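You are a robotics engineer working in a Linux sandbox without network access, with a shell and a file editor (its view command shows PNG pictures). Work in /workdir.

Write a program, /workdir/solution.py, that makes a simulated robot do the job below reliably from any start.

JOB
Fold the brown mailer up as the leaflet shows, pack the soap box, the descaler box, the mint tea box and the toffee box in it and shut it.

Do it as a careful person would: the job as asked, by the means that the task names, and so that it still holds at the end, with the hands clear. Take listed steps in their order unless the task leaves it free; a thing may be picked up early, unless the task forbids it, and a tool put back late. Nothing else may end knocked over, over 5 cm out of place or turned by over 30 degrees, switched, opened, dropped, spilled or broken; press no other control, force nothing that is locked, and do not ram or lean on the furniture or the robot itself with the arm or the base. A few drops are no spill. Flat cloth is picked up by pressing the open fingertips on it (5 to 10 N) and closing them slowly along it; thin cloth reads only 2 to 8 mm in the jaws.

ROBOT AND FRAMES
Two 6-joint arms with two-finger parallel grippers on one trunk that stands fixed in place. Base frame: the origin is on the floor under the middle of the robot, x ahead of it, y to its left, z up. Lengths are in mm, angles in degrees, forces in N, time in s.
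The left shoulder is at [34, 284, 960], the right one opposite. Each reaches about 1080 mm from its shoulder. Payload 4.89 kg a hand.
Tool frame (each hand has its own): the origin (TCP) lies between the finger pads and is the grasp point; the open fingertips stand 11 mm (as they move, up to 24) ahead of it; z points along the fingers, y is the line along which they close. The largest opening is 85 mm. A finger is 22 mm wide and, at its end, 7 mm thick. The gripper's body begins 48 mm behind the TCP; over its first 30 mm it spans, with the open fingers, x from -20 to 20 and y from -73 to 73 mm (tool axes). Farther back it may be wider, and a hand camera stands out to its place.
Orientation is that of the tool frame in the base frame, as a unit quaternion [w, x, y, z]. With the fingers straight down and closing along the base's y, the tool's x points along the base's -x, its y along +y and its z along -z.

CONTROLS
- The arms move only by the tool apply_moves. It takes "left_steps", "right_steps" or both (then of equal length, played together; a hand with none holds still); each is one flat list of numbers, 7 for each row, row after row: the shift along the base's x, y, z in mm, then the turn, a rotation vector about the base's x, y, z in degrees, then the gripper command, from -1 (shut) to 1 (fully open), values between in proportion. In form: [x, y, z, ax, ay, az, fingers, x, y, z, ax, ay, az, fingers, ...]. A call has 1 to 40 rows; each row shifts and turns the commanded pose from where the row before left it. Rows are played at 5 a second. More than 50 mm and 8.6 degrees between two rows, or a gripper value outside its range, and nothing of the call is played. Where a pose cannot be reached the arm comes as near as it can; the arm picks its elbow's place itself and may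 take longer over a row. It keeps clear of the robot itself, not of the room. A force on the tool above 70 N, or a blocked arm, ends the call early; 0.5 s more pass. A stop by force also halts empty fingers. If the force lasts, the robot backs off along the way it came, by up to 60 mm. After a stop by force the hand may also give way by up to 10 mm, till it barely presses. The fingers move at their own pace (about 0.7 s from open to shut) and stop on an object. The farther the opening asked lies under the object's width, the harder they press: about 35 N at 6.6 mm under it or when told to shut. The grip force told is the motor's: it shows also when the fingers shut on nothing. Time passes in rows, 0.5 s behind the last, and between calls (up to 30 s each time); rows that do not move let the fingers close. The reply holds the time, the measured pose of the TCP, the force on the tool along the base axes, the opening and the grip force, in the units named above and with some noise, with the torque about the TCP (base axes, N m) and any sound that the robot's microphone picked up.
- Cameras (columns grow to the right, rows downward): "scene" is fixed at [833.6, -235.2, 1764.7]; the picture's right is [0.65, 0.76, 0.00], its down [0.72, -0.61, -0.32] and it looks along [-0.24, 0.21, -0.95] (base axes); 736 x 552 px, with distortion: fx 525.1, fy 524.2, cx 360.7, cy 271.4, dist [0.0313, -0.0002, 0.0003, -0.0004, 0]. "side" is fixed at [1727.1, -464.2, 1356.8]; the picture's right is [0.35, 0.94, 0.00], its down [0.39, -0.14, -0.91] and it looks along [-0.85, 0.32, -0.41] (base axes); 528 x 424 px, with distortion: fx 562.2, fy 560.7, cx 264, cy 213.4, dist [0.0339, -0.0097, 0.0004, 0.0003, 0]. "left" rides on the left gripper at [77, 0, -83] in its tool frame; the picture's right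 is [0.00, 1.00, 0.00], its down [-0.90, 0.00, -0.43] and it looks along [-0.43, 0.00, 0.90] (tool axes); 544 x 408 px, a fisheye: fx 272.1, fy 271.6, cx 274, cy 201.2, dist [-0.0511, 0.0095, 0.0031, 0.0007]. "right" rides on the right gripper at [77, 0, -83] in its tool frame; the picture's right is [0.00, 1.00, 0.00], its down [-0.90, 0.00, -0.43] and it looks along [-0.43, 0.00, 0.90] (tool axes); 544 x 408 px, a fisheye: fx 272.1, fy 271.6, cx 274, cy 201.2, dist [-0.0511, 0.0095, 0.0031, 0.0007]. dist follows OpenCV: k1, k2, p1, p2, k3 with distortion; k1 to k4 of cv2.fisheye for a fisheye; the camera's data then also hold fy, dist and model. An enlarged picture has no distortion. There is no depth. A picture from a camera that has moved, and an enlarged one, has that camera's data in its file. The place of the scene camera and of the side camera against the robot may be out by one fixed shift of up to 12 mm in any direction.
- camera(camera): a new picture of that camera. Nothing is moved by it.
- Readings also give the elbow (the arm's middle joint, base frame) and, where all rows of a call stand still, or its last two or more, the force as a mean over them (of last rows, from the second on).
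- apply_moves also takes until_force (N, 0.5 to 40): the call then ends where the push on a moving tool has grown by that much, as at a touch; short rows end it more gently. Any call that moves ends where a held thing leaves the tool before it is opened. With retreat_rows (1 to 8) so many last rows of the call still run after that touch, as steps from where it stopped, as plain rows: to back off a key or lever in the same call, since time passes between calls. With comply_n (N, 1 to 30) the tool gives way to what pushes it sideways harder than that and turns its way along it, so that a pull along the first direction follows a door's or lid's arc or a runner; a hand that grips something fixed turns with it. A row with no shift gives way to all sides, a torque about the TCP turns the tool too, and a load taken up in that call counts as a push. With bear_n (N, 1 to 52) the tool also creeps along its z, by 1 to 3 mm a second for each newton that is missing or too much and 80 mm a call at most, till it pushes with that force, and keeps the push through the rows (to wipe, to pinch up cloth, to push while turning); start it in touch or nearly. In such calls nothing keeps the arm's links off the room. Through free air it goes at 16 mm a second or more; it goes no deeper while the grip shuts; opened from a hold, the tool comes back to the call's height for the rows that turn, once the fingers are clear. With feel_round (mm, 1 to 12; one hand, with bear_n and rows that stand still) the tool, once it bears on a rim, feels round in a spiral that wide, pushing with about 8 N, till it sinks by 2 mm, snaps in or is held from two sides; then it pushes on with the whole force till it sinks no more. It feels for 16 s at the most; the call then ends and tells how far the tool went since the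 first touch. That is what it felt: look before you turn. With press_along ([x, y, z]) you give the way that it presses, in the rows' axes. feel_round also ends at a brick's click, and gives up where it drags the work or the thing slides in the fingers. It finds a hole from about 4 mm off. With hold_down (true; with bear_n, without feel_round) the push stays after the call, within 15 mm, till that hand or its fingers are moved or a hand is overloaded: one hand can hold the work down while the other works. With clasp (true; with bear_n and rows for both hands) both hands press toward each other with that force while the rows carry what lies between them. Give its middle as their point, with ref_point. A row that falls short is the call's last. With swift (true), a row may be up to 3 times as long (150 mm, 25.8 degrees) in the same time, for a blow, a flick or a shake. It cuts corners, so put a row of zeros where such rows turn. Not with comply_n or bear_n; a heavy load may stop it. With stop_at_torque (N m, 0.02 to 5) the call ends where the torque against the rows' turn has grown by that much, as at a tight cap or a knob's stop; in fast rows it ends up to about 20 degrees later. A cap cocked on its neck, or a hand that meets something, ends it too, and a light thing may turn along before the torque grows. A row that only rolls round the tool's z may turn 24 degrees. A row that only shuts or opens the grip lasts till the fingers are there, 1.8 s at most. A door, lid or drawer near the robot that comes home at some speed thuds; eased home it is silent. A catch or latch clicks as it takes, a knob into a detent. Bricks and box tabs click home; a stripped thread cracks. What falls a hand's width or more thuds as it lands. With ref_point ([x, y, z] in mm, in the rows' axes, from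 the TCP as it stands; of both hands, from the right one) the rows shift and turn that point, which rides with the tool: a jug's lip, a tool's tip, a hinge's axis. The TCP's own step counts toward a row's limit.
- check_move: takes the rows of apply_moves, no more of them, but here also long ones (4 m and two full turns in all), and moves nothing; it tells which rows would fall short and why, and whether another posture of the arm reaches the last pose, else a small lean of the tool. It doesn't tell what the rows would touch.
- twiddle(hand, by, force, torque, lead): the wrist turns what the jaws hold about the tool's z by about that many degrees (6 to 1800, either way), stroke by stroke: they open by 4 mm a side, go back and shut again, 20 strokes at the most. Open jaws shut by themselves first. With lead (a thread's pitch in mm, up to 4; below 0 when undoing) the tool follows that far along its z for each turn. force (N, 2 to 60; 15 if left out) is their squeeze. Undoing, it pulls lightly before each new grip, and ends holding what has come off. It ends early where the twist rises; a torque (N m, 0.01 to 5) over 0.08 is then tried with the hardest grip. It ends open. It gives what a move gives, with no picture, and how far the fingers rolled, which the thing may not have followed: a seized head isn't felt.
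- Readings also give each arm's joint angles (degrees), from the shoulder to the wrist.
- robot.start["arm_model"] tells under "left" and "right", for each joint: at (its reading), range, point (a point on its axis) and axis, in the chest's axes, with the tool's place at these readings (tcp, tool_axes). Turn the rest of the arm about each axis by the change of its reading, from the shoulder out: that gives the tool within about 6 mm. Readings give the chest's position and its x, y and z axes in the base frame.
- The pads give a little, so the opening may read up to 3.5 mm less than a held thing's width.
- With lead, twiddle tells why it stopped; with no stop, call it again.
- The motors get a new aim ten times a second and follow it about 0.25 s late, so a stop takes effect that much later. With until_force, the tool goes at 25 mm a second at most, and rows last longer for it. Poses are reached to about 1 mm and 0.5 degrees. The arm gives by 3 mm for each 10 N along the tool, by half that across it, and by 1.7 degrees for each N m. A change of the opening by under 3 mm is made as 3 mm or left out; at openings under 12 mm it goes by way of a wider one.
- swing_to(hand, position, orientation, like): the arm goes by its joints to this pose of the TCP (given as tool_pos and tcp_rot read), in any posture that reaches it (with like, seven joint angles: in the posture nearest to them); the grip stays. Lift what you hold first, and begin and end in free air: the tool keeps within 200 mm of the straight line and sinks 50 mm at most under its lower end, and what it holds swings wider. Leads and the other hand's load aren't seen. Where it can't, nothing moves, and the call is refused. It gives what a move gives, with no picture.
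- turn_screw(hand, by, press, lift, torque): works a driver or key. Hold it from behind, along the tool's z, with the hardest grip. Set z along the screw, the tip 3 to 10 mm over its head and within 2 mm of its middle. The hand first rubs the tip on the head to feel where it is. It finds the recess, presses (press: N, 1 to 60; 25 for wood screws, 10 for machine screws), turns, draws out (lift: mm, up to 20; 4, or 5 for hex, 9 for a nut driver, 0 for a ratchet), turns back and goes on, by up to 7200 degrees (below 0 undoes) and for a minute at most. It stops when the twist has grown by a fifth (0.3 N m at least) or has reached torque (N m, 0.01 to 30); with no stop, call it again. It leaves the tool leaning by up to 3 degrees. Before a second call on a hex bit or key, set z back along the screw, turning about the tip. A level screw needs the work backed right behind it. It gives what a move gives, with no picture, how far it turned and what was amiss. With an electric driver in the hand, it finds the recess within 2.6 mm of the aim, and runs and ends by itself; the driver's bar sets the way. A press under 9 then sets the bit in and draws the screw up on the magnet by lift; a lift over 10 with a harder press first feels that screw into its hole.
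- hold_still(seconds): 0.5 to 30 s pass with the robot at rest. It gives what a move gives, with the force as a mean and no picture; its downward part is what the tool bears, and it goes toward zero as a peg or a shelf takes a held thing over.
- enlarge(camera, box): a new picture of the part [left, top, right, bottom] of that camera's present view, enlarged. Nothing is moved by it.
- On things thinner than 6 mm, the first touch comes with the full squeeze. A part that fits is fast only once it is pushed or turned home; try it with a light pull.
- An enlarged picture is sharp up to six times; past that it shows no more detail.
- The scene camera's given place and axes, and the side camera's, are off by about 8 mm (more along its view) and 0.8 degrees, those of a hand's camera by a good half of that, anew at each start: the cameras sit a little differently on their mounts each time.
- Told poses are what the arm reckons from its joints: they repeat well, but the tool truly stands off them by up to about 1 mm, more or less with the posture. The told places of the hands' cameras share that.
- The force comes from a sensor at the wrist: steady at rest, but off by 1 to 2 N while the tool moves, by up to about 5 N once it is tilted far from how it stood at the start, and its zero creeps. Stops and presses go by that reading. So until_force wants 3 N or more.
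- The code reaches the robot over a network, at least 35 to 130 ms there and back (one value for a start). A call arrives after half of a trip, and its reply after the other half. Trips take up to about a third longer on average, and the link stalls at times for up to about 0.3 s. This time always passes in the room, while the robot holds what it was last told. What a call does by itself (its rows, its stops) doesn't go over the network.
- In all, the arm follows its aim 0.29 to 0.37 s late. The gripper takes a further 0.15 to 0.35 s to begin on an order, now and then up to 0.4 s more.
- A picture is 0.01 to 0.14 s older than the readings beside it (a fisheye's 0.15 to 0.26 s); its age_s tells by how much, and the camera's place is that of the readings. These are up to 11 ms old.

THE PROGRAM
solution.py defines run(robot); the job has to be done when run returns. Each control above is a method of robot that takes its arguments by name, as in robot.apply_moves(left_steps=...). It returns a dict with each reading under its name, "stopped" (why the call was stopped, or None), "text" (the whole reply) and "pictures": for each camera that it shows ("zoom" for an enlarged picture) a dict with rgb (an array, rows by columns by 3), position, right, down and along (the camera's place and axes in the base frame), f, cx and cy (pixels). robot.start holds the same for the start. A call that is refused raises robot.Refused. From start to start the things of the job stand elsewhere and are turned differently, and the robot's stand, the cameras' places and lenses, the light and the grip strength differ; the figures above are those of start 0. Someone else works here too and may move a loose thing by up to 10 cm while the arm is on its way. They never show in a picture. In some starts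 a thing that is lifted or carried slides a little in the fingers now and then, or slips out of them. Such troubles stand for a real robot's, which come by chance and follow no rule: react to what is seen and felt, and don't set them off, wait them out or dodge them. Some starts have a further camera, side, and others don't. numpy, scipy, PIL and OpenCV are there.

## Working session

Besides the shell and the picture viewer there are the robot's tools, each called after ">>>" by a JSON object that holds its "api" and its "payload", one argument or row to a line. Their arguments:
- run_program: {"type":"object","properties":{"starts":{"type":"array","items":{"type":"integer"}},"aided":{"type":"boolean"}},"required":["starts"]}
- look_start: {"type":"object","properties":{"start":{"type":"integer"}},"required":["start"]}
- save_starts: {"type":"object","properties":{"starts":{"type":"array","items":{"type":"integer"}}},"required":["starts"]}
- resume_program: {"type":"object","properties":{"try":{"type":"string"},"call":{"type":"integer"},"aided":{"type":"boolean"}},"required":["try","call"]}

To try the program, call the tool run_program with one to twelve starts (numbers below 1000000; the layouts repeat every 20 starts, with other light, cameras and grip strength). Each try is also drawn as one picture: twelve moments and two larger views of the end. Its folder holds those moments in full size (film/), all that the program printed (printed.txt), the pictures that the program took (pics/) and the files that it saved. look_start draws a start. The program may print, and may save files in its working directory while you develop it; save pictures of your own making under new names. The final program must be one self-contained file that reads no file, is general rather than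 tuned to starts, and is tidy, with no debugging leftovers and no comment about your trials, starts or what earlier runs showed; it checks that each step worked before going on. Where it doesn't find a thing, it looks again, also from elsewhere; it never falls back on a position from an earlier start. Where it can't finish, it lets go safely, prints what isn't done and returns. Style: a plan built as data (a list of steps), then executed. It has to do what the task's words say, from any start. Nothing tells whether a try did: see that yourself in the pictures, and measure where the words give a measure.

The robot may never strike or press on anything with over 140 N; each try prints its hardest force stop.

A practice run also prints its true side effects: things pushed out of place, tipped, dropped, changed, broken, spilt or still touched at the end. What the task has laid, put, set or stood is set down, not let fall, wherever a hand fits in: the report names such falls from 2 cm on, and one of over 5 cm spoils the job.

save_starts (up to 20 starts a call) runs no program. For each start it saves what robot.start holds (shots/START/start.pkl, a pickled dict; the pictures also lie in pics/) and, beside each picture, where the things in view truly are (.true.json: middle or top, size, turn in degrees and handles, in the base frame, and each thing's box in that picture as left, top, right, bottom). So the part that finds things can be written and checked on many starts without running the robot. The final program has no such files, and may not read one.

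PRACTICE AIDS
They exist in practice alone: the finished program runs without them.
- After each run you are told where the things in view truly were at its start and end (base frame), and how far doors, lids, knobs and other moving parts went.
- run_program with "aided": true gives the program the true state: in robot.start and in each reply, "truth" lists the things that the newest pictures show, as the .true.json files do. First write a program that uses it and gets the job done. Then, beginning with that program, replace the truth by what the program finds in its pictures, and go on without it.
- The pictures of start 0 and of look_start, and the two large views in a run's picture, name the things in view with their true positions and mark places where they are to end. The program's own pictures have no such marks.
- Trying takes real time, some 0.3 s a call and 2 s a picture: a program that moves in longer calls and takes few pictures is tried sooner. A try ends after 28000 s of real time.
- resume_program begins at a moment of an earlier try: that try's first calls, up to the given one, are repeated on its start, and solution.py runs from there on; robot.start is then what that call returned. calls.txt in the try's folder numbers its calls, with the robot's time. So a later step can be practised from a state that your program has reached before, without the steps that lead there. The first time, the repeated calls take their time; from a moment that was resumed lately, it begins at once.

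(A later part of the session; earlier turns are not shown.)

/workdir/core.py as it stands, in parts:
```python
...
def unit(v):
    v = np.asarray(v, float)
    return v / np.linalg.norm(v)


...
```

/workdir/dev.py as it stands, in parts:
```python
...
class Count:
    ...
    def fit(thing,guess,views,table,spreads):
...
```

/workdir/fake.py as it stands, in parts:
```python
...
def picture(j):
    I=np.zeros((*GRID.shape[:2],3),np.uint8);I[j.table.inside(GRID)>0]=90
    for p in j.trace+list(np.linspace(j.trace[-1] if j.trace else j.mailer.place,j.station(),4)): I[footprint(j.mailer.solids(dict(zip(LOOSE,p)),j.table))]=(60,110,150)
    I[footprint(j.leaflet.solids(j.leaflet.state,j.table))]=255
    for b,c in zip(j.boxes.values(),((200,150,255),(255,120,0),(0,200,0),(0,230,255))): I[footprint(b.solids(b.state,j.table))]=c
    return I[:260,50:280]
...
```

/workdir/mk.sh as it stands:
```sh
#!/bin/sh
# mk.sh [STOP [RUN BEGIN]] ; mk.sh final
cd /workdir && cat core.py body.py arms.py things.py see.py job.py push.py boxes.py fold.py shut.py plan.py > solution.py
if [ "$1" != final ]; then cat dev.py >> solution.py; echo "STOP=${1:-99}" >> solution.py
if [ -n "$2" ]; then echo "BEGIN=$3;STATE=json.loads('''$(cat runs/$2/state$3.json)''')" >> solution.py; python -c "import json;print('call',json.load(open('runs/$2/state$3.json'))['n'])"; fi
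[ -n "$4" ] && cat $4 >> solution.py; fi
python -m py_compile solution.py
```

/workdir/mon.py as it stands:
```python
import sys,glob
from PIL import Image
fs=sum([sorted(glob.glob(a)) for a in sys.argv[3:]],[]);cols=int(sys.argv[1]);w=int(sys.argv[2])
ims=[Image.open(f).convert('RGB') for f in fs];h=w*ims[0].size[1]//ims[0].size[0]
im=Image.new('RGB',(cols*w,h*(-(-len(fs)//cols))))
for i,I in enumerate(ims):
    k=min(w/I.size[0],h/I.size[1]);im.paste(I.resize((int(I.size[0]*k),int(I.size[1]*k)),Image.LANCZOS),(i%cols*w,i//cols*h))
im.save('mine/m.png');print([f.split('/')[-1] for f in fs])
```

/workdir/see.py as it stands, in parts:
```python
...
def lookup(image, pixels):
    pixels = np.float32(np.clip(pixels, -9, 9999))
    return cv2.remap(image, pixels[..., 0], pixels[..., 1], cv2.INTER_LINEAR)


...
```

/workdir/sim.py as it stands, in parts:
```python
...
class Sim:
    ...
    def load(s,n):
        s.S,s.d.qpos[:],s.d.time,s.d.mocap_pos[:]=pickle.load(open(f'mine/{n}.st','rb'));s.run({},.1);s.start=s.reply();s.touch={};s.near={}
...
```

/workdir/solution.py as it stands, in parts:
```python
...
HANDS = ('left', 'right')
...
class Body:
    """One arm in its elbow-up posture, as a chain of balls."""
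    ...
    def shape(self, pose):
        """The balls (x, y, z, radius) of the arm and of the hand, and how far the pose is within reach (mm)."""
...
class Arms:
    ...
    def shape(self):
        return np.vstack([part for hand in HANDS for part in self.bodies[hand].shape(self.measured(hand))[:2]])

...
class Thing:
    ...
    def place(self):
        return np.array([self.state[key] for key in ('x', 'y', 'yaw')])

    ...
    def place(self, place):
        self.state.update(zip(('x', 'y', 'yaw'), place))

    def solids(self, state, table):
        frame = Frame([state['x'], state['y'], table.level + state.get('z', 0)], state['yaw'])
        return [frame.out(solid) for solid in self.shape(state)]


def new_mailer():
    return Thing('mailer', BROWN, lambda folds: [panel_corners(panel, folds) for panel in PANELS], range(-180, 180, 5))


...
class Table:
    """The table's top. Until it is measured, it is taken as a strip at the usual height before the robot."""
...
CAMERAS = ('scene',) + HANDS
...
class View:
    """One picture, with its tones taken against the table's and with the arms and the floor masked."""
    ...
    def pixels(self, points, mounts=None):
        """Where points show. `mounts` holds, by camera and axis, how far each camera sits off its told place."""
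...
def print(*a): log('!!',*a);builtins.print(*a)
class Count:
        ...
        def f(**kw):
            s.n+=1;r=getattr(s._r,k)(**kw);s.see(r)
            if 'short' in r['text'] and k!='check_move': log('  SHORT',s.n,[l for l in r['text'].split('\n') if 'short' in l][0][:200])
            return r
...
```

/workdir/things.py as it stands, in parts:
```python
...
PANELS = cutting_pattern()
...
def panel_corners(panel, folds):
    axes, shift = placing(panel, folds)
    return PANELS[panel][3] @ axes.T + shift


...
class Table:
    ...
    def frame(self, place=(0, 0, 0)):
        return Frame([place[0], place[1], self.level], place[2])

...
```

View /workdir/mine/m.png

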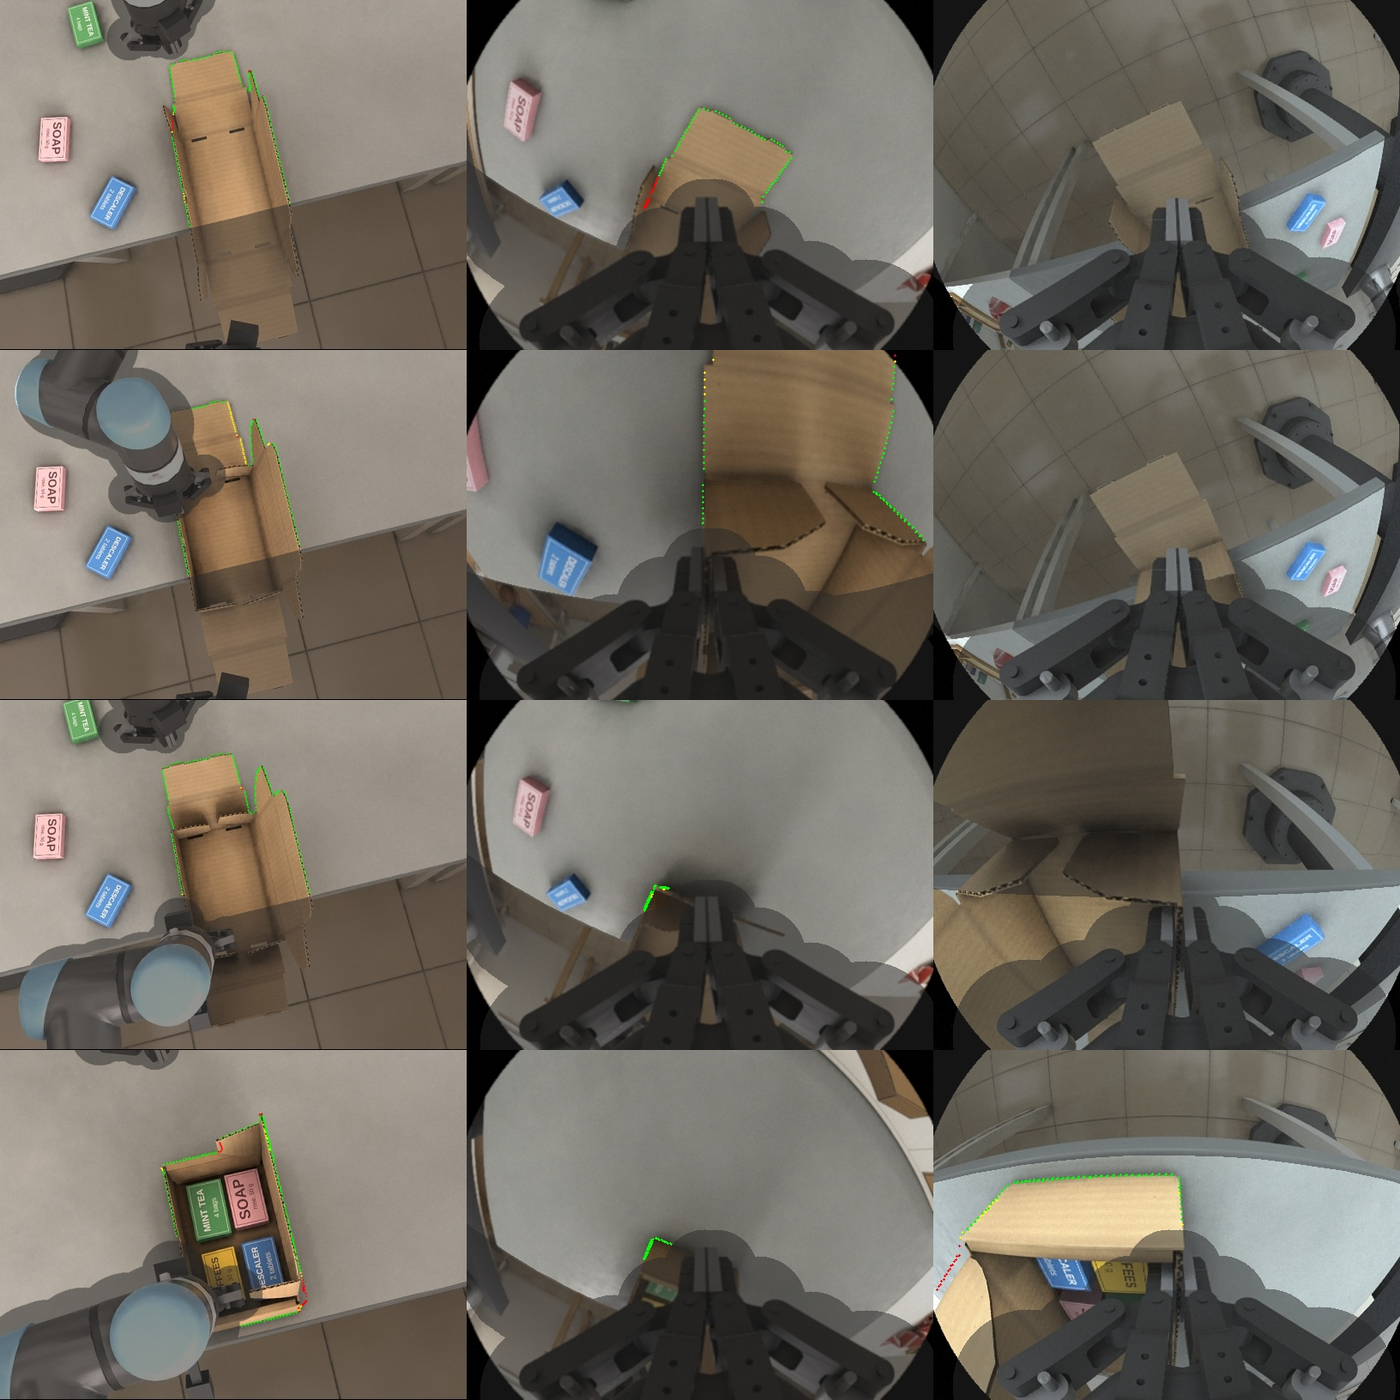

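```bash
cd /workdir && ./mk.sh final && cp solution.py S.py && cat > off.py <<'E'
"""offline helpers: views from a run folder"""
import json,glob,numpy as np,cv2,re
import S
from S import *
def load_state(run,n):
    st=json.load(open('runs/%s/state%d.json'%(run,n)));t=Table();vars(t).update(st['table'])
    mounts=dict(zip([(c,a) for c in CAMERAS for a in range(6)],st['mounts']));m=new_mailer();m.state.update(st['things']['mailer'])
    return st,t,mounts,m
START={'arm_model':{'left':{'point':[[60,420,0]]},'right':{'point':[[60,-420,0]]}},'chest position':[0,0,960]}
def view(run,name,t,mounts,focus,aims=None):
    p=json.load(open('runs/%s/pics/%s.json'%(run,name)));p['rgb']=cv2.imread('runs/%s/pics/%s.png'%(run,name))[...,::-1]
    cam=name.split('_')[1];cam='scene' if cam=='zoom' else cam
    arms=np.vstack([part for h in HANDS for part in Body(START,h).shape(np.array(aims[h]))[:2]]) if aims else np.array([[0,0,-999,1.]])
    return View(cam,p,mounts,arms,t,focus)
def wire(v,m,t,state=None,k=2):
    I=cv2.resize(np.ascontiguousarray(v.picture['rgb'][...,::-1]),None,fx=k,fy=k,interpolation=cv2.INTER_CUBIC)
    for so in m.solids(state or m.state,t):
        n=len(so)//2;c=(so[:n]+so[n:])/2
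        pts=np.vstack([np.linspace(c[i-1],c[i],12) for i in range(n)]);p=(v.pixels(pts)+.5)*k-.5
        cv2.polylines(I,[np.int32(p*8)],True,(0,255,0),1,cv2.LINE_AA,shift=3)
    return I
E
ls runs/030_start13/pics | grep -E "^41[5-9].*png"; cat runs/030_start13/pics/416_*.json; python - <<'E'
from off import *
st,t,mo,m=load_state('030_start13',22);print({k:round(v) for k,v in m.state.items()})
s={**m.state,'back wall':89,'lid':-2,'left lid wing':93.4,'right lid wing':93.4,'x':m.state['x']+1.8,'y':m.state['y']+1.5}
fs=sorted(glob.glob('runs/030_start13/pics/41[68]_*.png'))
ims=[wire(view('030_start13',f.split('/')[-1][:-4],t,mo,m.place[:2]),m,t,s) for f in fs]
cv2.imwrite('mine/m.png',np.hstack([cv2.resize(I,(I.shape[1]*700//I.shape[0],700),interpolation=cv2.INTER_AREA) for I in ims]))
E
```

```text
{'x': 592, 'y': -135, 'yaw': -90, 'left front ear': 90, 'right front ear': 90, 'front wall': 92, 'back wall': 80, 'lid': 12, 'left back ear': 90, 'right back ear': 90, 'right outer wall': 93, 'left outer wall': 90, 'left wall top': 88, 'left inner wall': 90, 'right wall top': 90, 'right inner wall': 90, 'right lid wing': 94, 'left lid wing': 93}cat: 'runs/030_start13/pics/416_*.json': No such file or directory
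Traceback (most recent call last):
  File "<stdin>", line 6, in <module>
ValueError: need at least one array to concatenate
```

View /workdir/mine/m.png

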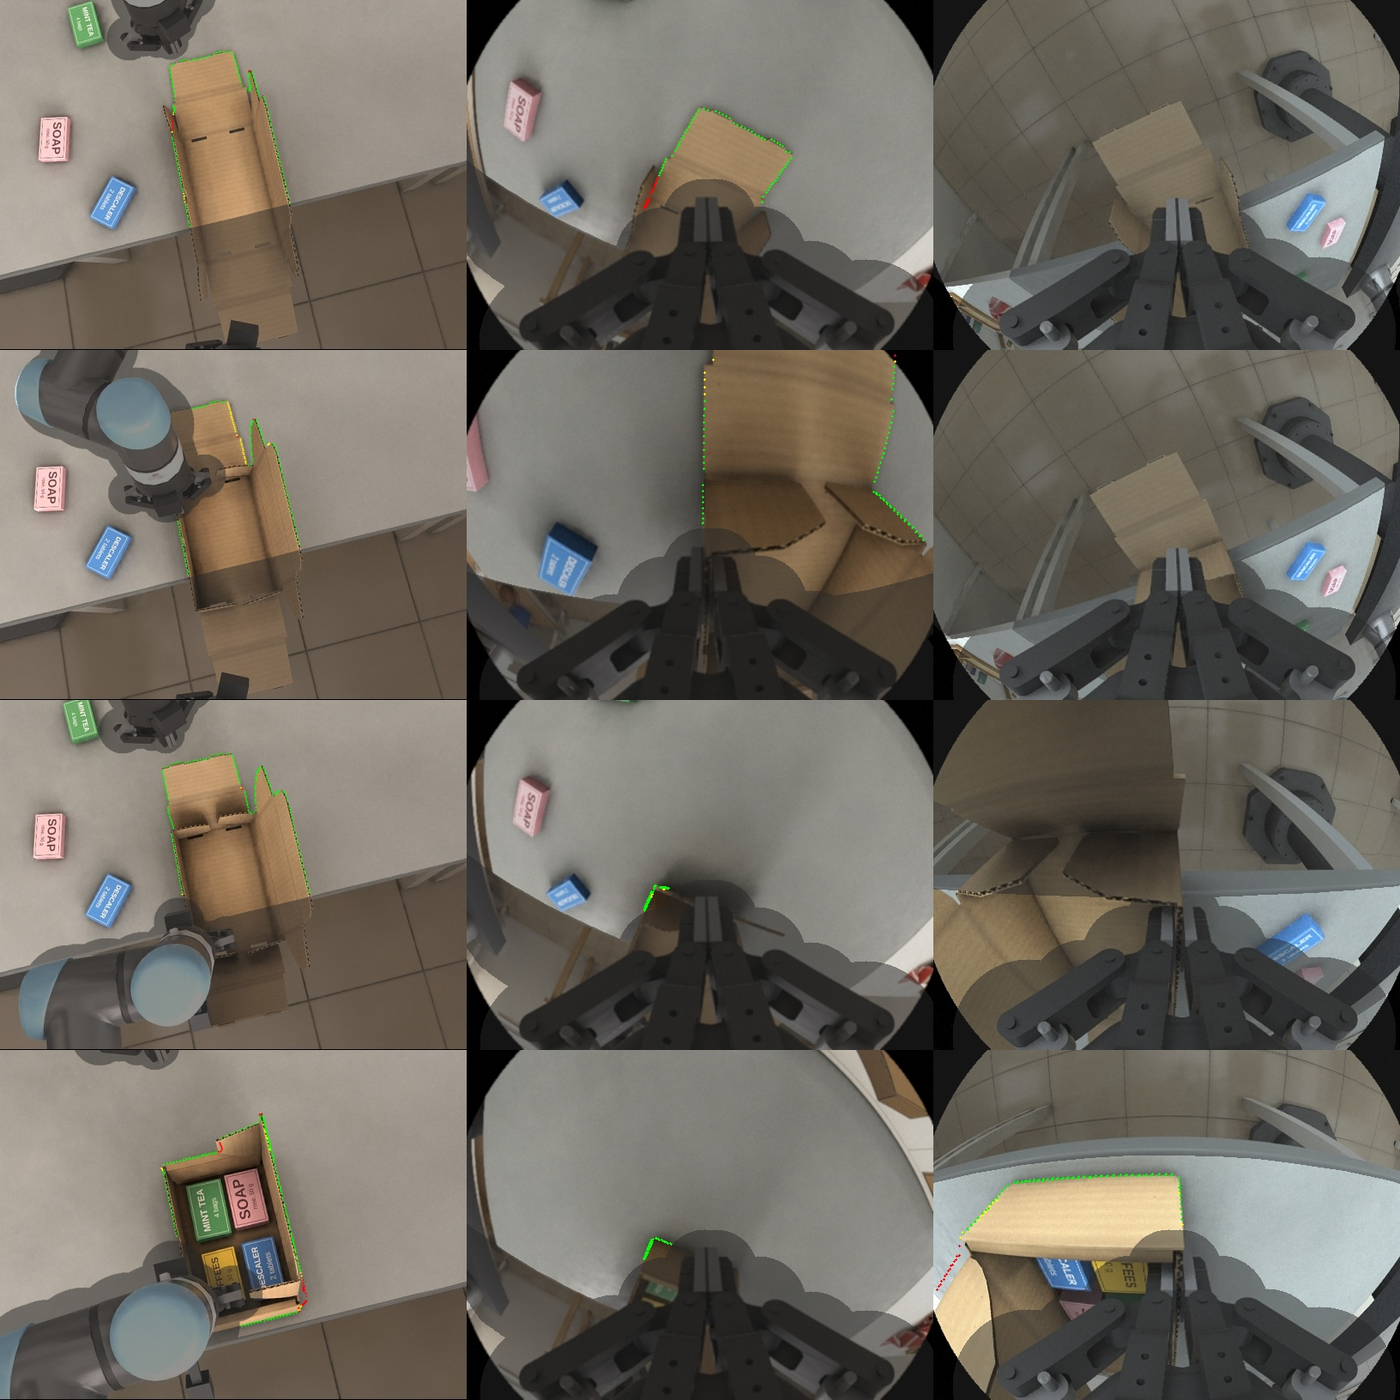

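```bash
cd /workdir && ls runs/030_start13/pics | grep png | sed 's/.png//' | tr '\n' ' '; sed -n '414,419p' runs/030_start13/calls.txt | cut -c1-160
```

```text
000_left 000_right 000_scene 000_side 003_scene 005_scene 013_right 016_right 020_right 024_zoom 028_left 032_scene 036_right 048_right 052_right 065_right 069_right 082_right 085_right 089_right 096_right 100_right 107_right 112_zoom 113_left 114_right 119_zoom 120_left 121_right 130_zoom 131_left 132_right 136_zoom 137_left 138_right 141_zoom 142_left 143_right 147_zoom 148_left 149_right 153_zoom 154_left 155_right 160_zoom 161_left 162_right 168_zoom 169_left 170_right 177_zoom 178_left 183_zoom 184_left 197_zoom 198_left 199_right 202_zoom 203_left 204_right 207_zoom 208_left 209_right 214_zoom 215_left 216_right 229_zoom 230_left 231_right 238_zoom 239_left 240_right 253_zoom 254_left 255_right 265_zoom 266_left 267_right 274_zoom 275_left 276_right 286_zoom 287_left 288_right 306_zoom 307_left 308_right 315_zoom 316_left 317_right 320_zoom 321_left 322_right 340_zoom 341_left 342_right 348_right 355_zoom 356_right 364_right 367_right 374_zoom 375_right 383_right 386_right 393_zoom 394_right 402_right 405_right 411_zoom 412_right 421_right 424_zoom 425_left 426_right 429_zoom 430_left 431_right 435_zoom 436_left 437_right 445_zoom 446_left 447_right 454_zoom 455_left 456_right 464_zoom 465_left 466_right 473_zoom 474_left 475_right 482_zoom 483_left 484_right 489_zoom 490_left 491_right 497_zoom 498_left 499_right 514_zoom 515_left 516_right 523_zoom 524_left 525_right 531_zoom 532_left 533_right 547_zoom 548_left 549_right 556_zoom 557_left 558_right 565_zoom 566_left 567_right 579_zoom 580_left 581_right 589_zoom 590_left 591_right 597_zoom 598_left 599_right 611_zoom 612_left 613_right 414 745.6 s apply_moves
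415 746.7 s hold_still
416 746.8 s enlarge
417 746.8 s camera
418 746.9 s camera
419 749.1 s apply_moves
```

```bash
cd /workdir && cat >> off.py <<'E'
def pics_by_call(run):
    """call number -> picture name (for runs from the beginning)"""
    calls=[int(l.split()[0]) for l in open('runs/%s/calls.txt'%run) if l.split() and l.split()[-1] in('camera','enlarge')]
    names=[f.split('/')[-1][:-4] for f in sorted(glob.glob('runs/%s/pics/*.png'%run)) if '/000_' not in f]
    return dict(zip(calls[::-1],names[::-1]))
def side_by_side(ims,h=600): cv2.imwrite('mine/m.png',np.hstack([cv2.resize(I,(I.shape[1]*h//I.shape[0],h),interpolation=cv2.INTER_AREA) for I in ims]))
E
python - <<'E'
from off import *
R='030_start13';P=pics_by_call(R)
st,t,mo,m=load_state(R,22)
s={**m.state,'back wall':89,'lid':-2,'left lid wing':93.4,'right lid wing':93.4,'x':m.state['x']+1.8,'y':m.state['y']+1.5}
side_by_side([wire(view(R,P[c],t,mo,m.place[:2]),m,t,s) for c in (416,418)],700)
E
```

```text
(no output)
```

View /workdir/mine/m.png

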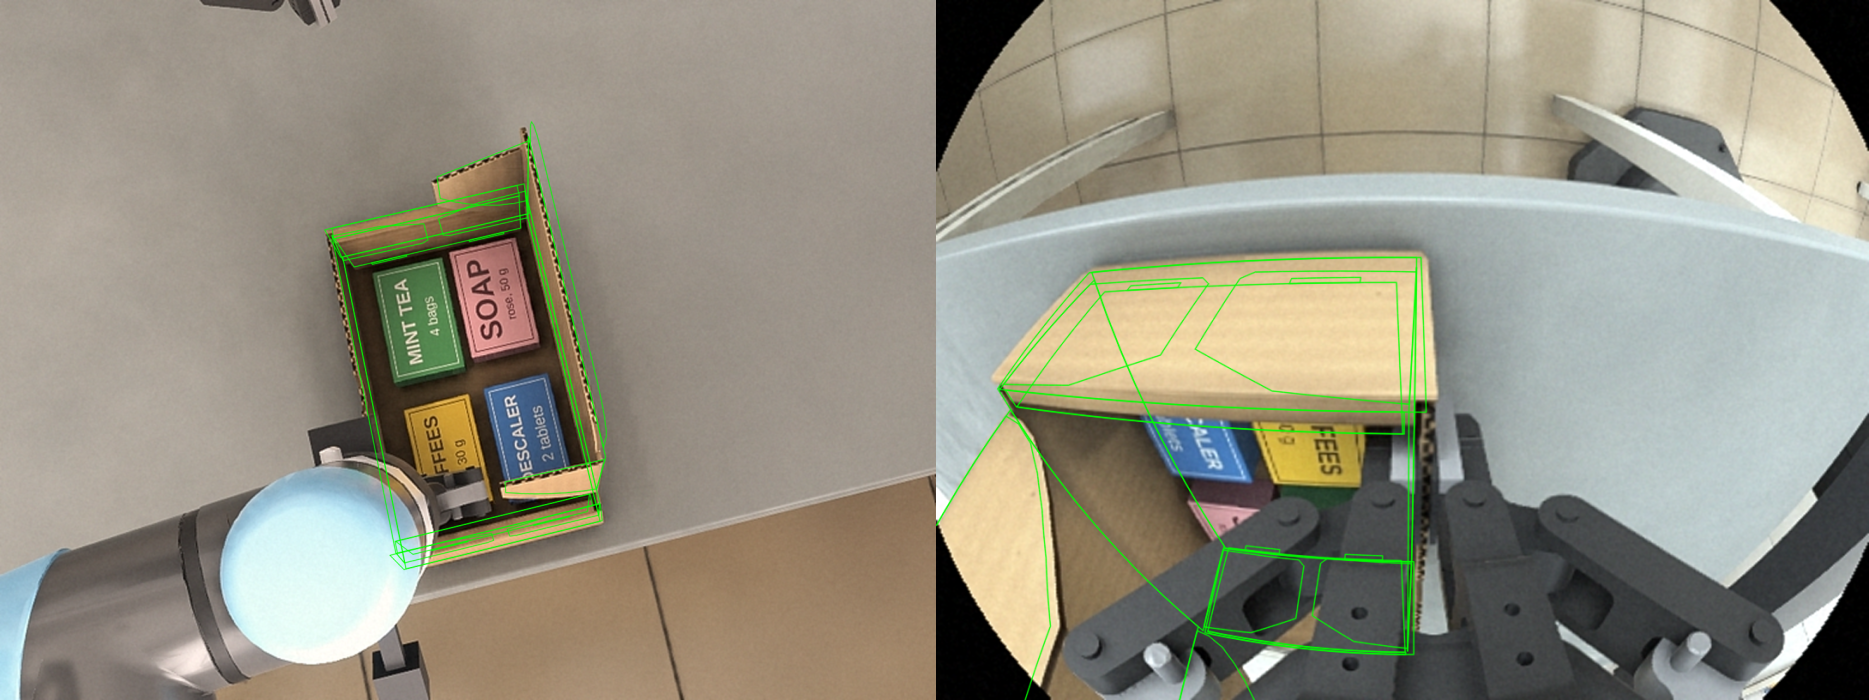

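```bash
cd /workdir && cat > e1.py <<'E'
from off import *
import sys
def fluting(view, mailer, table, panel, angle):
    _, crease, out, flat = PANELS[panel]
    middle = len(flat) // 2
    corners = table.frame(mailer.place).out(panel_corners(panel, {**mailer.state, panel: angle}))
    corners, depth = (corners[:middle] + corners[middle:]) / 2, (flat[:middle, :2] - crease) @ out
    total=0
    for i in range(middle):
        count = int(np.linalg.norm(corners[i] - corners[i - 1]) / 3.5)
        if max(depth[i - 1], depth[i]) > 1 and count>4:
            pixels = view.pixels(np.linspace(corners[i - 1], corners[i], count))
            across = pixels[:, None] + np.arange(-2, 3)[:, None] * (unit(pixels[-1] - pixels[0]) @ [[0, -1], [1, 0]])
            light = np.where(lookup(view.bare_of_arms, across)==1, lookup(view.tones, across)[...,2], np.nan)
            ripple=np.nan_to_num(np.abs(np.diff(light,2,axis=0)))
            w=np.linspace(depth[i-1],depth[i],count)[1:-1,None]/depth.max()
            total+=(w*np.clip(ripple-0.1,0,0.3)/0.3).sum(0).max()*3.5
    return total
for R in sys.argv[1:]:
  P=pics_by_call(R)
  for n,panels in ((9,['front wall']),(10,['left back ear','left front ear','right back ear','right front ear']),(11,['left back ear','left front ear']),(12,['right back ear','right front ear','right outer wall']),(13,['right outer wall']),(11,['left outer wall']),(14,['left outer wall']),(16,['right lid wing']),(21,['right lid wing']),(15,['left lid wing']),(22,['left lid wing','tuck flap']),(23,['tuck flap'])):
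    st,t,mo,m=load_state(R,n);v=view(R,P[st['n']-2],t,mo,m.place[:2],st['aim'])
    if n>15: m.state['lid']+=m.state['back wall']-90-(m.state['back wall']-90)*-.5*0;m.state['back wall']=90
    if n>15:
        m.state.setdefault('tuck flap',0);m.state.update(fit(m,{**mo,**m.state},[v],t,{'lid':12,'tuck flap':12})[0])
    for p in panels: print(R[4:],n,'%-17s'%p,'%4d'%m.state.get(p,0),' '.join('%2d'%fluting(v,m,t,p,a) for a in range(-20,120,5)))
E
python e1.py 030_start0 030_start13
```

```text
start0 9 front wall          86 13 11 12 10 10 10 10 10 11 10  9 11 11 13 12 15 14 13 13 19 20 144 11  0  0  1  0 10
start0 10 left back ear       -7  0  0  4 30 18 11  8 17 19 20 12 11  8  9  9  7  5  5  5  7  7  7  8 10 15 16 16 13
start0 10 left front ear      -9 15 22 26 14  6  2  1  3  7  9  5  5  4  3  2  2  1  0  1  0  1  0  5 13 21 17 15  5
start0 10 right back ear      -8 10  9 10 30 24 13  8 17 21 18 13 10 10  8  8  7  5  6  7  6  6  5  6  4  5  6  8  8
start0 10 right front ear     -9 12 32 20  6  2  2  2  2  4  4  3  3  4  3  3  2  1  1  2  1  1  1  2  2  3  3  2  1
start0 11 left back ear       79  1  1  2  9 36 29  7  4  3  3  2  2  2  3  3  3  3  3  4 10 19 23 16 14 12 19 21 15
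start0 11 left front ear      90  0  1  1  1  2  1  2  2  4  4  3  3  3  4  4  4  3  6  6 12 16 24 25 13 21 21 16 10
start0 12 right back ear      85  7 10  6 10 38 37 13  6  6  4  2  2  2  1  1  1  3  3  4  7 18 33  9 10 14 12 14 11
start0 12 right front ear     85  9  8  6  7  7  3  5  6  1  1  0  1  1  1  1  2  2  2  5  8 19 40 16 17 18 23 18  9
start0 12 right outer wall     0 16 15 11  5  7 12 19 24 25 31 25 30 19 18 24 20 14  7 11  8  4  3 60 54 49 36 30 35
start0 13 right outer wall    46 36 33 28 30 34 31 29 26 21 21 21 27 29 25 20 17 12 10  9 10 13 13 86 48 59 25 25 26
start0 11 left outer wall      0 12 13 18 31 35 30 25 32 29 28 23 20 21 17 15 10  8 11 12  8  8  7 79 59 44 55 18 27
start0 14 left outer wall     46  8  8  7  5  5  7  6  5  7  7  7  6  9 10  3  3  3  3  4  6  7 14 67 36 57 56 13 13
start0 16 right lid wing       0  0  1  1  6 25 24 13  3  1  2  3  2  3  7  9 18 10  6  6  5  1  2  0  0  0  1  2  3
start0 21 right lid wing      94  4  2  2  2  2  2  1  1  3  4  3  5  5  6  5  5  6  6  8  4  6  5 17 35 14 14 11 13
start0 15 left lid wing        0  1  1  2  2 15 24 10  0  0  0  0  0  0  0  0  0  0  0  0  0  0  0  0  0  1  3  6  5
start0 22 left lid wing       95  0  0  0  0  0  0  0  0  0  0  0  0  0  0  0  0  0  0  0  0  0  8 21 29 15  7  6  9
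start0 22 tuck flap            0 42  4  2  3 101 60 43 59 51 46 83 80 72 56 77 82 79 61 47 46 44 50 54 80 74 68 57 52
start0 23 tuck flap           70  0  0  0  0  0  6  2  2  3  3  4  6  4  5  3  5  5 69 51 59 51 30 31 32 38 45 53 58
start13 9 front wall          85  4  4  3  4  4  5  5  4  3  4  4  6  5  5  5  6  6  6  6  7  7 154  2  1  6 15 19 15
start13 10 left back ear       -7 13 19  4  0  1  4  2  2  2  1  1  0  0  0  0  0  0  0  0  0  0  0  1  8  8 15 17 16
start13 10 left front ear      12  8 18 27  9  6  3  2  4  4  3  3  3  2  2  2  2  0  0  0  1  0  0  2  9  9 15 19 15
start13 10 right back ear      -8 24 18  9  2  0  0  0  0  0  0  0  0  0  0  0  0  0  0  0  0  0  0  6  5  2  1  1  0
start13 10 right front ear     -9 10 21 23  5  1  1  1  3  2  1  1  0  0  0  0  0  0  0  0  0  0  1  2  3  0  0  0  0
start13 11 left back ear       86  3  3  3  2  3  5  6  3  3  4  5  5  5  6  6  6  8  7  7  6 27 21  5 11 12 19 23 18
start13 11 left front ear      83  2  2  2  2  2  2  2  2  3  3  2  2  4  4  4  6  6  6  8 10 16 25 23 14 14 19 17 16
start13 12 right back ear      85 11  0  0  0  0  0  0  0  0  0  1  1  1  1  1  1  1  2  2  3 20 31 10  6  3  2  3  3
start13 12 right front ear     85  0  0  0  0  0  0  0  0  0  0  0  0  1  1  1  1  2  2  2  5  5 28 40 22 15 11  5  5
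start13 12 right outer wall     0  0  1  1  0  0  0  0  1  0  0  0  0  0  0  0  0  0  0  0  0  0 11 57 34 24 27 24 33
start13 13 right outer wall    46  8  6  6  6  7  6  4  5 11  7 12  8  8  6  3  5  6  6  4  7 11 25 64 40 25 27 26 32
start13 11 left outer wall      0  3  3  3  7 10  9  9  8  7  9 11 12  6  7  9  8  8 11  7  9  9 13 36 35  7 25 49 16
start13 14 left outer wall     47  3  5  4  9  4  8 11 11 12 11  7  7 13 13  9  5  5  6  8 10 18 51 60 54 11 46 49 17
start13 16 right lid wing       0  8  5  4  8 24 11 14 16 14 12 15 10 10 12 12  7  5  5  6  1  0  0  0  0  0  0  0  0
start13 21 right lid wing      94  3  9  7  6  5  6  6 12 13 14 11 11 12 14 14 10 10 13 13 14 10 10 22 30 17 12 21 17
start13 15 left lid wing        0  1  1  3 14 42  5  2  1  1  0  0  0  0  0  0  0  0  0  0  0  0  0  0  0  0  0  0  1
start13 22 left lid wing       92  1  1  1  1  1  1  1  1  0  0  0  0  0  0  0  0  0  0  0  0  5 14 27 25  5  3  2  1
start13 22 tuck flap            5  0  0  0  1  4 109  6 27 42 35 46 52 47 87 89 80 74 37 42 39 51 41 40 42 35 43 48 44
start13 23 tuck flap           69  0  0  0  0  0  1  1  1  1  1  1  1  1  1  1  1  6 89 52 57 57 45 77 72 85 86 68 69
```

```bash
cd /workdir && cat > e2.py <<'E'
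from off import *
import sys
def strength(view, mailer, table, panel, folds):
    _, crease, out, flat = PANELS[panel]
    middle = len(flat) // 2
    corners = table.frame(mailer.place).out(panel_corners(panel, folds))
    corners, depth = (corners[:middle] + corners[middle:]) / 2, (flat[:middle, :2] - crease) @ out
    sharp=[]
    for i in range(middle):
        count = int(np.linalg.norm(corners[i] - corners[i - 1]) / 2)
        if max(depth[i - 1], depth[i]) > 1 and count>8:
            pixels = view.pixels(np.linspace(corners[i - 1], corners[i], count))
            across = pixels[:, None] + np.arange(-4, 5)[:, None] * (unit(pixels[-1] - pixels[0]) @ [[0, -1], [1, 0]])
            light = lookup(view.tones, across)[lookup(view.bare_of_arms, across).min(1)==1][...,2]
            sharp+=list(np.abs(light[:,3:]-light[:,:-3]).max(1)>0.15)
    return np.mean(sharp)*99 if sharp else -1
for R in sys.argv[1:]:
  P=pics_by_call(R)
  for n,panels in ((9,['front wall','back wall']),(10,['back wall','left back ear','left front ear','right back ear','right front ear']),(11,['left back ear','left front ear']),(12,['right back ear','right front ear','right outer wall']),(13,['right outer wall']),(11,['left outer wall']),(14,['left outer wall']),(16,['right lid wing']),(21,['right lid wing']),(15,['left lid wing']),(22,['left lid wing','tuck flap']),(23,['tuck flap'])):
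    st,t,mo,m=load_state(R,n);v=view(R,P[st['n']-2],t,mo,m.place[:2],st['aim'])
    if n>15: m.state['lid']+=m.state['back wall']-90;m.state['back wall']=90
    if n>15:
        m.state.setdefault('tuck flap',0);m.state.update(fit(m,{**mo,**m.state},[v],t,{'lid':12,'tuck flap':12})[0])
    for p in panels: print(R[4:],n,'%-17s'%p,'%4d'%m.state.get(p,0),' '.join('%2d'%strength(v,m,t,p.replace('outer','inner').replace('back wall','tuck flap'),{**m.state,p:a}) for a in range(-20,110,5)))
E
python e2.py 030_start0 030_start13
```

```text
start0 9 front wall          86  7  5  6  4  5  4  4  4  4  4  4  5  4  5  4  5  9 10 11 14 41 63 45 14 73 69
start0 9 back wall            0  3  3 15 91 95 96 77 68 60  4  1  0  0  2  5  0 16  0  3  2  0 31  0  0  2  2
start0 10 back wall           80  0  0  0  0  0  0  0  0  0  0  0  0  0  0  0  0  8  0  0  0 31 26  1  0 11  6
start0 10 left back ear       -7 41 63 97 99 99 76 89 97 90 55 39 29 25 18 12 12  8  8  7  8  9  8 16 18 25 29
start0 10 left front ear      -9 35 57 73 65 50 42 22 26 22 21 21 16 12  8  9  8  5  1  1  1  1  9 19 36 39 38
start0 10 right back ear      -8 32 55 96 96 87 52 43 86 86 53 46 36 35 26 21 19 15 12  7  5  7  7  9 16 15 15
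start0 10 right front ear     -9 39 62 77 79 46 33 26 22 19 16 16 16 14 11  8  5  7  4  4  2  1  5 14 25 19 16
start0 11 left back ear       79 14 18 32 73 99 99 55 35 25 21 18 15 15 18 16 19 24 29 36 49 80 87 69 59 57 55
start0 11 left front ear      90  5  5  5 15 25 26 18 16 15 18 15 15 15 15 19 22 25 28 35 49 80 97 97 84 73 65
start0 12 right back ear      85 22 26 26 45 99 99 69 42 32 24 19 16 15 14 15 16 18 25 31 46 83 96 96 60 53 53
start0 12 right front ear     85  5  4  4  5  5  7  8  9  7  7  8  8 11 11 12 14 19 22 29 42 62 99 97 84 65 65
start0 12 right outer wall     0  0  0  4 14 19 16 20 17 16 16  3  0  0  0  0  0  0  2  4  6  0  0 32 71 33 16
start0 13 right outer wall    46  2  1  1  0  0  0  0  1  2  2  6 16 42 93 49  1  3  3  4  7  0  9 46 65 29 11
start0 11 left outer wall      0 14 19 26 74 89 92 72 51 46 44 41  0  0  0  0  0  0  0  0  0  0  0  0 69 58 23
start0 14 left outer wall     46 37 29  2  1  0  0  0  0  2  2  2  5 33 91 82 14  2  0  0  4  2  6  8 69 62 19
start0 16 right lid wing       0 10 12 19 34 60 73 45 19 15 12 12 17 17 21 25 34 75 51 40 79 40 81 10  4 15 17
start0 21 right lid wing      94  8  8  8  6  6  4  6  6  6  8 10 15 19 19 25 30 75 32 38 86 53 99 79 99 99 92
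start0 15 left lid wing        0 15 17 25 45 66 77 47 19 15  8  6  6  6  4  4  6  6  6 10 10 10 40 49 23 38 58
start0 22 left lid wing       95  2  2  2  2  2  2  2  2  4  4  4  6  8 10 10 10 12 12 12 12 12 30 58 68 75 49
start0 22 tuck flap            0 37 18  6 27 93 77 75 71 69 66 46 50 43 34 43 45 45 44 47 48 53 51 54 50 57 54
start0 23 tuck flap           70  0  0  2  5  8 86 27 23 24 25 26 26 26 26 25 29 31 96 96 96 91 90 90 90 90 87
start13 9 front wall          85  5  5  5  5  5  5  5  5  5  4  5  5  6  5  6  8  8  9 10 16 30 98 90 19  9  9
start13 9 back wall            0  1  5  9 25 43 31 15 14 13 14 14 12  1 13  0  0  0  7  0  8  1  1  0  0 23  0
start13 10 back wall           84 11  0  0  0  0  0  0  0  0  0  0  0  0  0  0  0  0  0  0  0  0 94 84  0  0  2
start13 10 left back ear       -7 49 66 48 55 70 53 33 21 16 12  9  8  5  2  1  0  0  0  0  0  0  7 16 16 16 26
start13 10 left front ear      12 53 87 86 87 65 66 50 32 25 19 16 11  8  5  5  4  5  2  2  1  1  8 19 18 19 29
start13 10 right back ear      -8 48 38 46 19 12  5  2  2  4  5  5  5  4  2  2  2  1  1  0  0  0  5 14 25 28 12
start13 10 right front ear     -9 28 46 57 52 35 29 26 21 16 11 11  7  5  7  5  4  1  1  1  1  1  0  0  2  2  1
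start13 11 left back ear       86 11  8 15 28 33 22 24 25 21 19 18 18 19 19 21 22 26 32 38 55 90 90 72 52 52 50
start13 11 left front ear      83 12 14 18 35 56 67 41 26 21 18 18 15 15 18 16 19 22 25 29 33 50 86 96 79 57 57
start13 12 right back ear      85 12 12 14 19  2 14 18  9 11  5  8  8  8  9 12 15 18 24 32 45 93 93 57 42 38 29
start13 12 right front ear     85  2  2  2  2  2  4  4  4  4  9 12 11  9 11 12 14 18 19 29 42 63 74 93 93 62 45
start13 12 right outer wall     0  1  6  6 27 27 33 37 39 21 17 11  4  2  2  1  0  0  0  0  0  0  3 81 53 54 54
start13 13 right outer wall    46  1  6  6 11 17 23 25 27 28 34 28 33 34 46 27  5  6 12 23  4 33 42 89 49 54 54
start13 11 left outer wall      0 37 46 47 47 88 88 57 49 42 38 35 65 64 24 22 24 22 21 13  9  9  7  2 26 49 85
start13 14 left outer wall     47 14 12 61 59 11  8  8  7 10 14 18 19 41 74 72 31 30 33 15 10  7  2 14 54 59 79
start13 16 right lid wing       0 58 60 23 38 99 99 32 25 25 32 30 27 25 30 25 27 40 23 19 30  4  4  4  4  4  4
start13 21 right lid wing      94  4 45 30  4  4  6 15 32 38 51 75 77 66 36 38 51 53 34 43 71 43 64 96 96 86 86
start13 15 left lid wing        0 17 21 32 90 92 90 36 32 23 17 12  6  4  2  4  4  4  2  2  2  2  2  2  2  2  2
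start13 22 left lid wing       92 12 12 12 12 12 12 12 12 10 10  6  6  6  4  4  6  4  6  8 10 23 43 83 99 77 27
start13 22 tuck flap            5  3  5  8 12 23 97 49 80 60 57 29 27 31 40 37 37 40 53 62 61 56 60 63 65 66 72
start13 23 tuck flap           69  2  3  3  4  4  5  6  6  7 11 15 15 16 18 21 20 84 85 64 34 34 35 42 47 52 50
```

```bash
cd /workdir && python mon.py 3 544 runs/030_start13/pics/405_right.png runs/030_start13/pics/412_right.png runs/030_start13/pics/421_right.png; grep -v "changed by as much" runs/030_start0/log.txt | sed -n '/^7 /,/^8 /p' | cut -c1-150; cat fake.py
```

```text
['405_right.png', '412_right.png', '421_right.png']
7 put the toffee box ready  #39 t76
   #42 toffee r 60/60 (829 18 50) err(-0.1 -0.2 -0.2)
!! Trying to put the toffee box ready: the toffee box is not in the jaws
7 put the toffee box ready  #49 t105
   #51 toffee s 60/60 (853 33 52) err(-1.9 -1.1 0.3)
   #54 toffee r 60/60 (854 34 52) err(-0.8 -0.2 -0.4)
   #59 feel r 0.4 open 40.0
   #64 toffee r 59/59 (259 199 52) err(-0.5 -0.0 0.0)
8 fold the front wall up  #64 t131
"""kinematic run of the whole plan with perfect sight"""
import sys,json,pickle,time
SRC='core body arms things see job push boxes fold shut plan'.split()
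for fn in SRC: exec(compile(open(fn+'.py').read(),fn+'.py','exec'))
from r3 import truth
TB=json.load(open('tables.json'))
class R:
    class Refused(Exception): pass
    def __init__(s,n): s.start=pickle.load(open(f'shots/{n}/start.pkl','rb'))
def make(n,seed=0,jit=0):
    rng=np.random.default_rng(seed);T=truth(n);j=Job(R(n));a=j.arms;t=j.table;t.near,t.right=TB[str(n)];t.far,t.left,t.measured=t.near+860,t.right+700,True
    for th in(j.mailer,j.leaflet,*j.boxes.values()):
        q=T[th.name.replace('mailer','brown mailer')];th.place=np.r_[q['centre'][:2],q['yaw']]+rng.normal(size=3)*jit
    c=t.frame(j.leaflet.place).out(LEAFLET);a.obstacles=np.vstack([balls(*e,3,22) for e in np.linspace(c[:2],c[2:],17)]);j.rows=0;j.least=99;j.log=[];j.trace=[]
    def play(paths,**o):
        for row in zip(*paths.values()): a.aim.update(zip(paths,row));j.rows+=1
        j.least=min(j.least,*[a.room(dict(zip(paths,r))) for r in list(zip(*paths.values()))[::-3]]);j.rows+=4
        return 'until_force' not in o
    a.play=play;a.measured=lambda h:a.aim[h];a.opening=lambda h:a.aim[h][6]+6;a.reading={h+'_gripper_force':20 for h in HANDS}
    a.feel=lambda h,d,*x,**k:(a.shift(h,z=6-d),a.tip(h)[2])[1]
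    j.find=lambda *x:None;j.eyes.views={h:None for h in HANDS};globals()['edge_strength']=lambda *x:0
    G=globals();pp=G.setdefault('pp0',plan_pushes)
    def pl(job,boxes):
        r=pp(job,boxes)
        if len(boxes): j.push=r[0];j.wait=1;j.log.append('push(%d %d %d %d)/%d'%(*r[0],len(r)))
        return r
    def find(th,c):
        if getattr(j,'wait',0)==2:
            G['GYRATION']=rng.uniform(135,195);j.trace+=[pushed(th.place,j.push,p) for p in(0,.5,1)];th.place=j.trace[-1];G['GYRATION']=165;j.wait=0
        elif getattr(j,'wait',0): j.wait=2
    j.find=find;G['plan_pushes']=pl;cg=G.setdefault('pu0',pick_up)
    def pu(job,box,*x):
        r=cg(job,box,*x);j.log.append('%s:%s%d'%(box.name[:2],job.carrier[0],np.hypot(*r[0][4:6])+.5));return r
    G['pick_up']=pu
    return j
def picture(j):
    I=np.zeros((*GRID.shape[:2],3),np.uint8);I[j.table.inside(GRID)>0]=90
    for p in j.trace+list(np.linspace(j.trace[-1] if j.trace else j.mailer.place,j.station(),4)): I[footprint(j.mailer.solids(dict(zip(LOOSE,p)),j.table))]=(60,110,150)
    I[footprint(j.leaflet.solids(j.leaflet.state,j.table))]=255
    for b,c in zip(j.boxes.values(),((200,150,255),(255,120,0),(0,200,0),(0,230,255))): I[footprint(b.solids(b.state,j.table))]=c
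    return I[:260,50:280]
if __name__=='__main__':
    lo,hi=map(int,sys.argv[1:3]);ims=[]
    for n in eval(sys.argv[3]):
        j=make(n);j.go_home();t0=time.time();o=''
        for i,(title,f,*x) in list(enumerate(PLAN))[lo:hi]:
            j.least=99
            try: f(j,*x)
            except Failed as e: import traceback;o+=' FAIL %s: %s %s'%(title,e,[(q.name,q.lineno) for q in traceback.extract_tb(e.__traceback__)][1:]);break
            if j.least<0: o+=' [%d:%d]'%(i,j.least)
        print(n,'%ds cpu%d'%(j.rows/5,time.time()-t0),*j.log[:12],o,flush=True);ims.append(picture(j))
    ims+=[ims[0]*0]*(-len(ims)%7);cv2.imwrite('mine/m.png',np.vstack([np.hstack(ims[i:i+7]) for i in range(0,len(ims),7)]))
```

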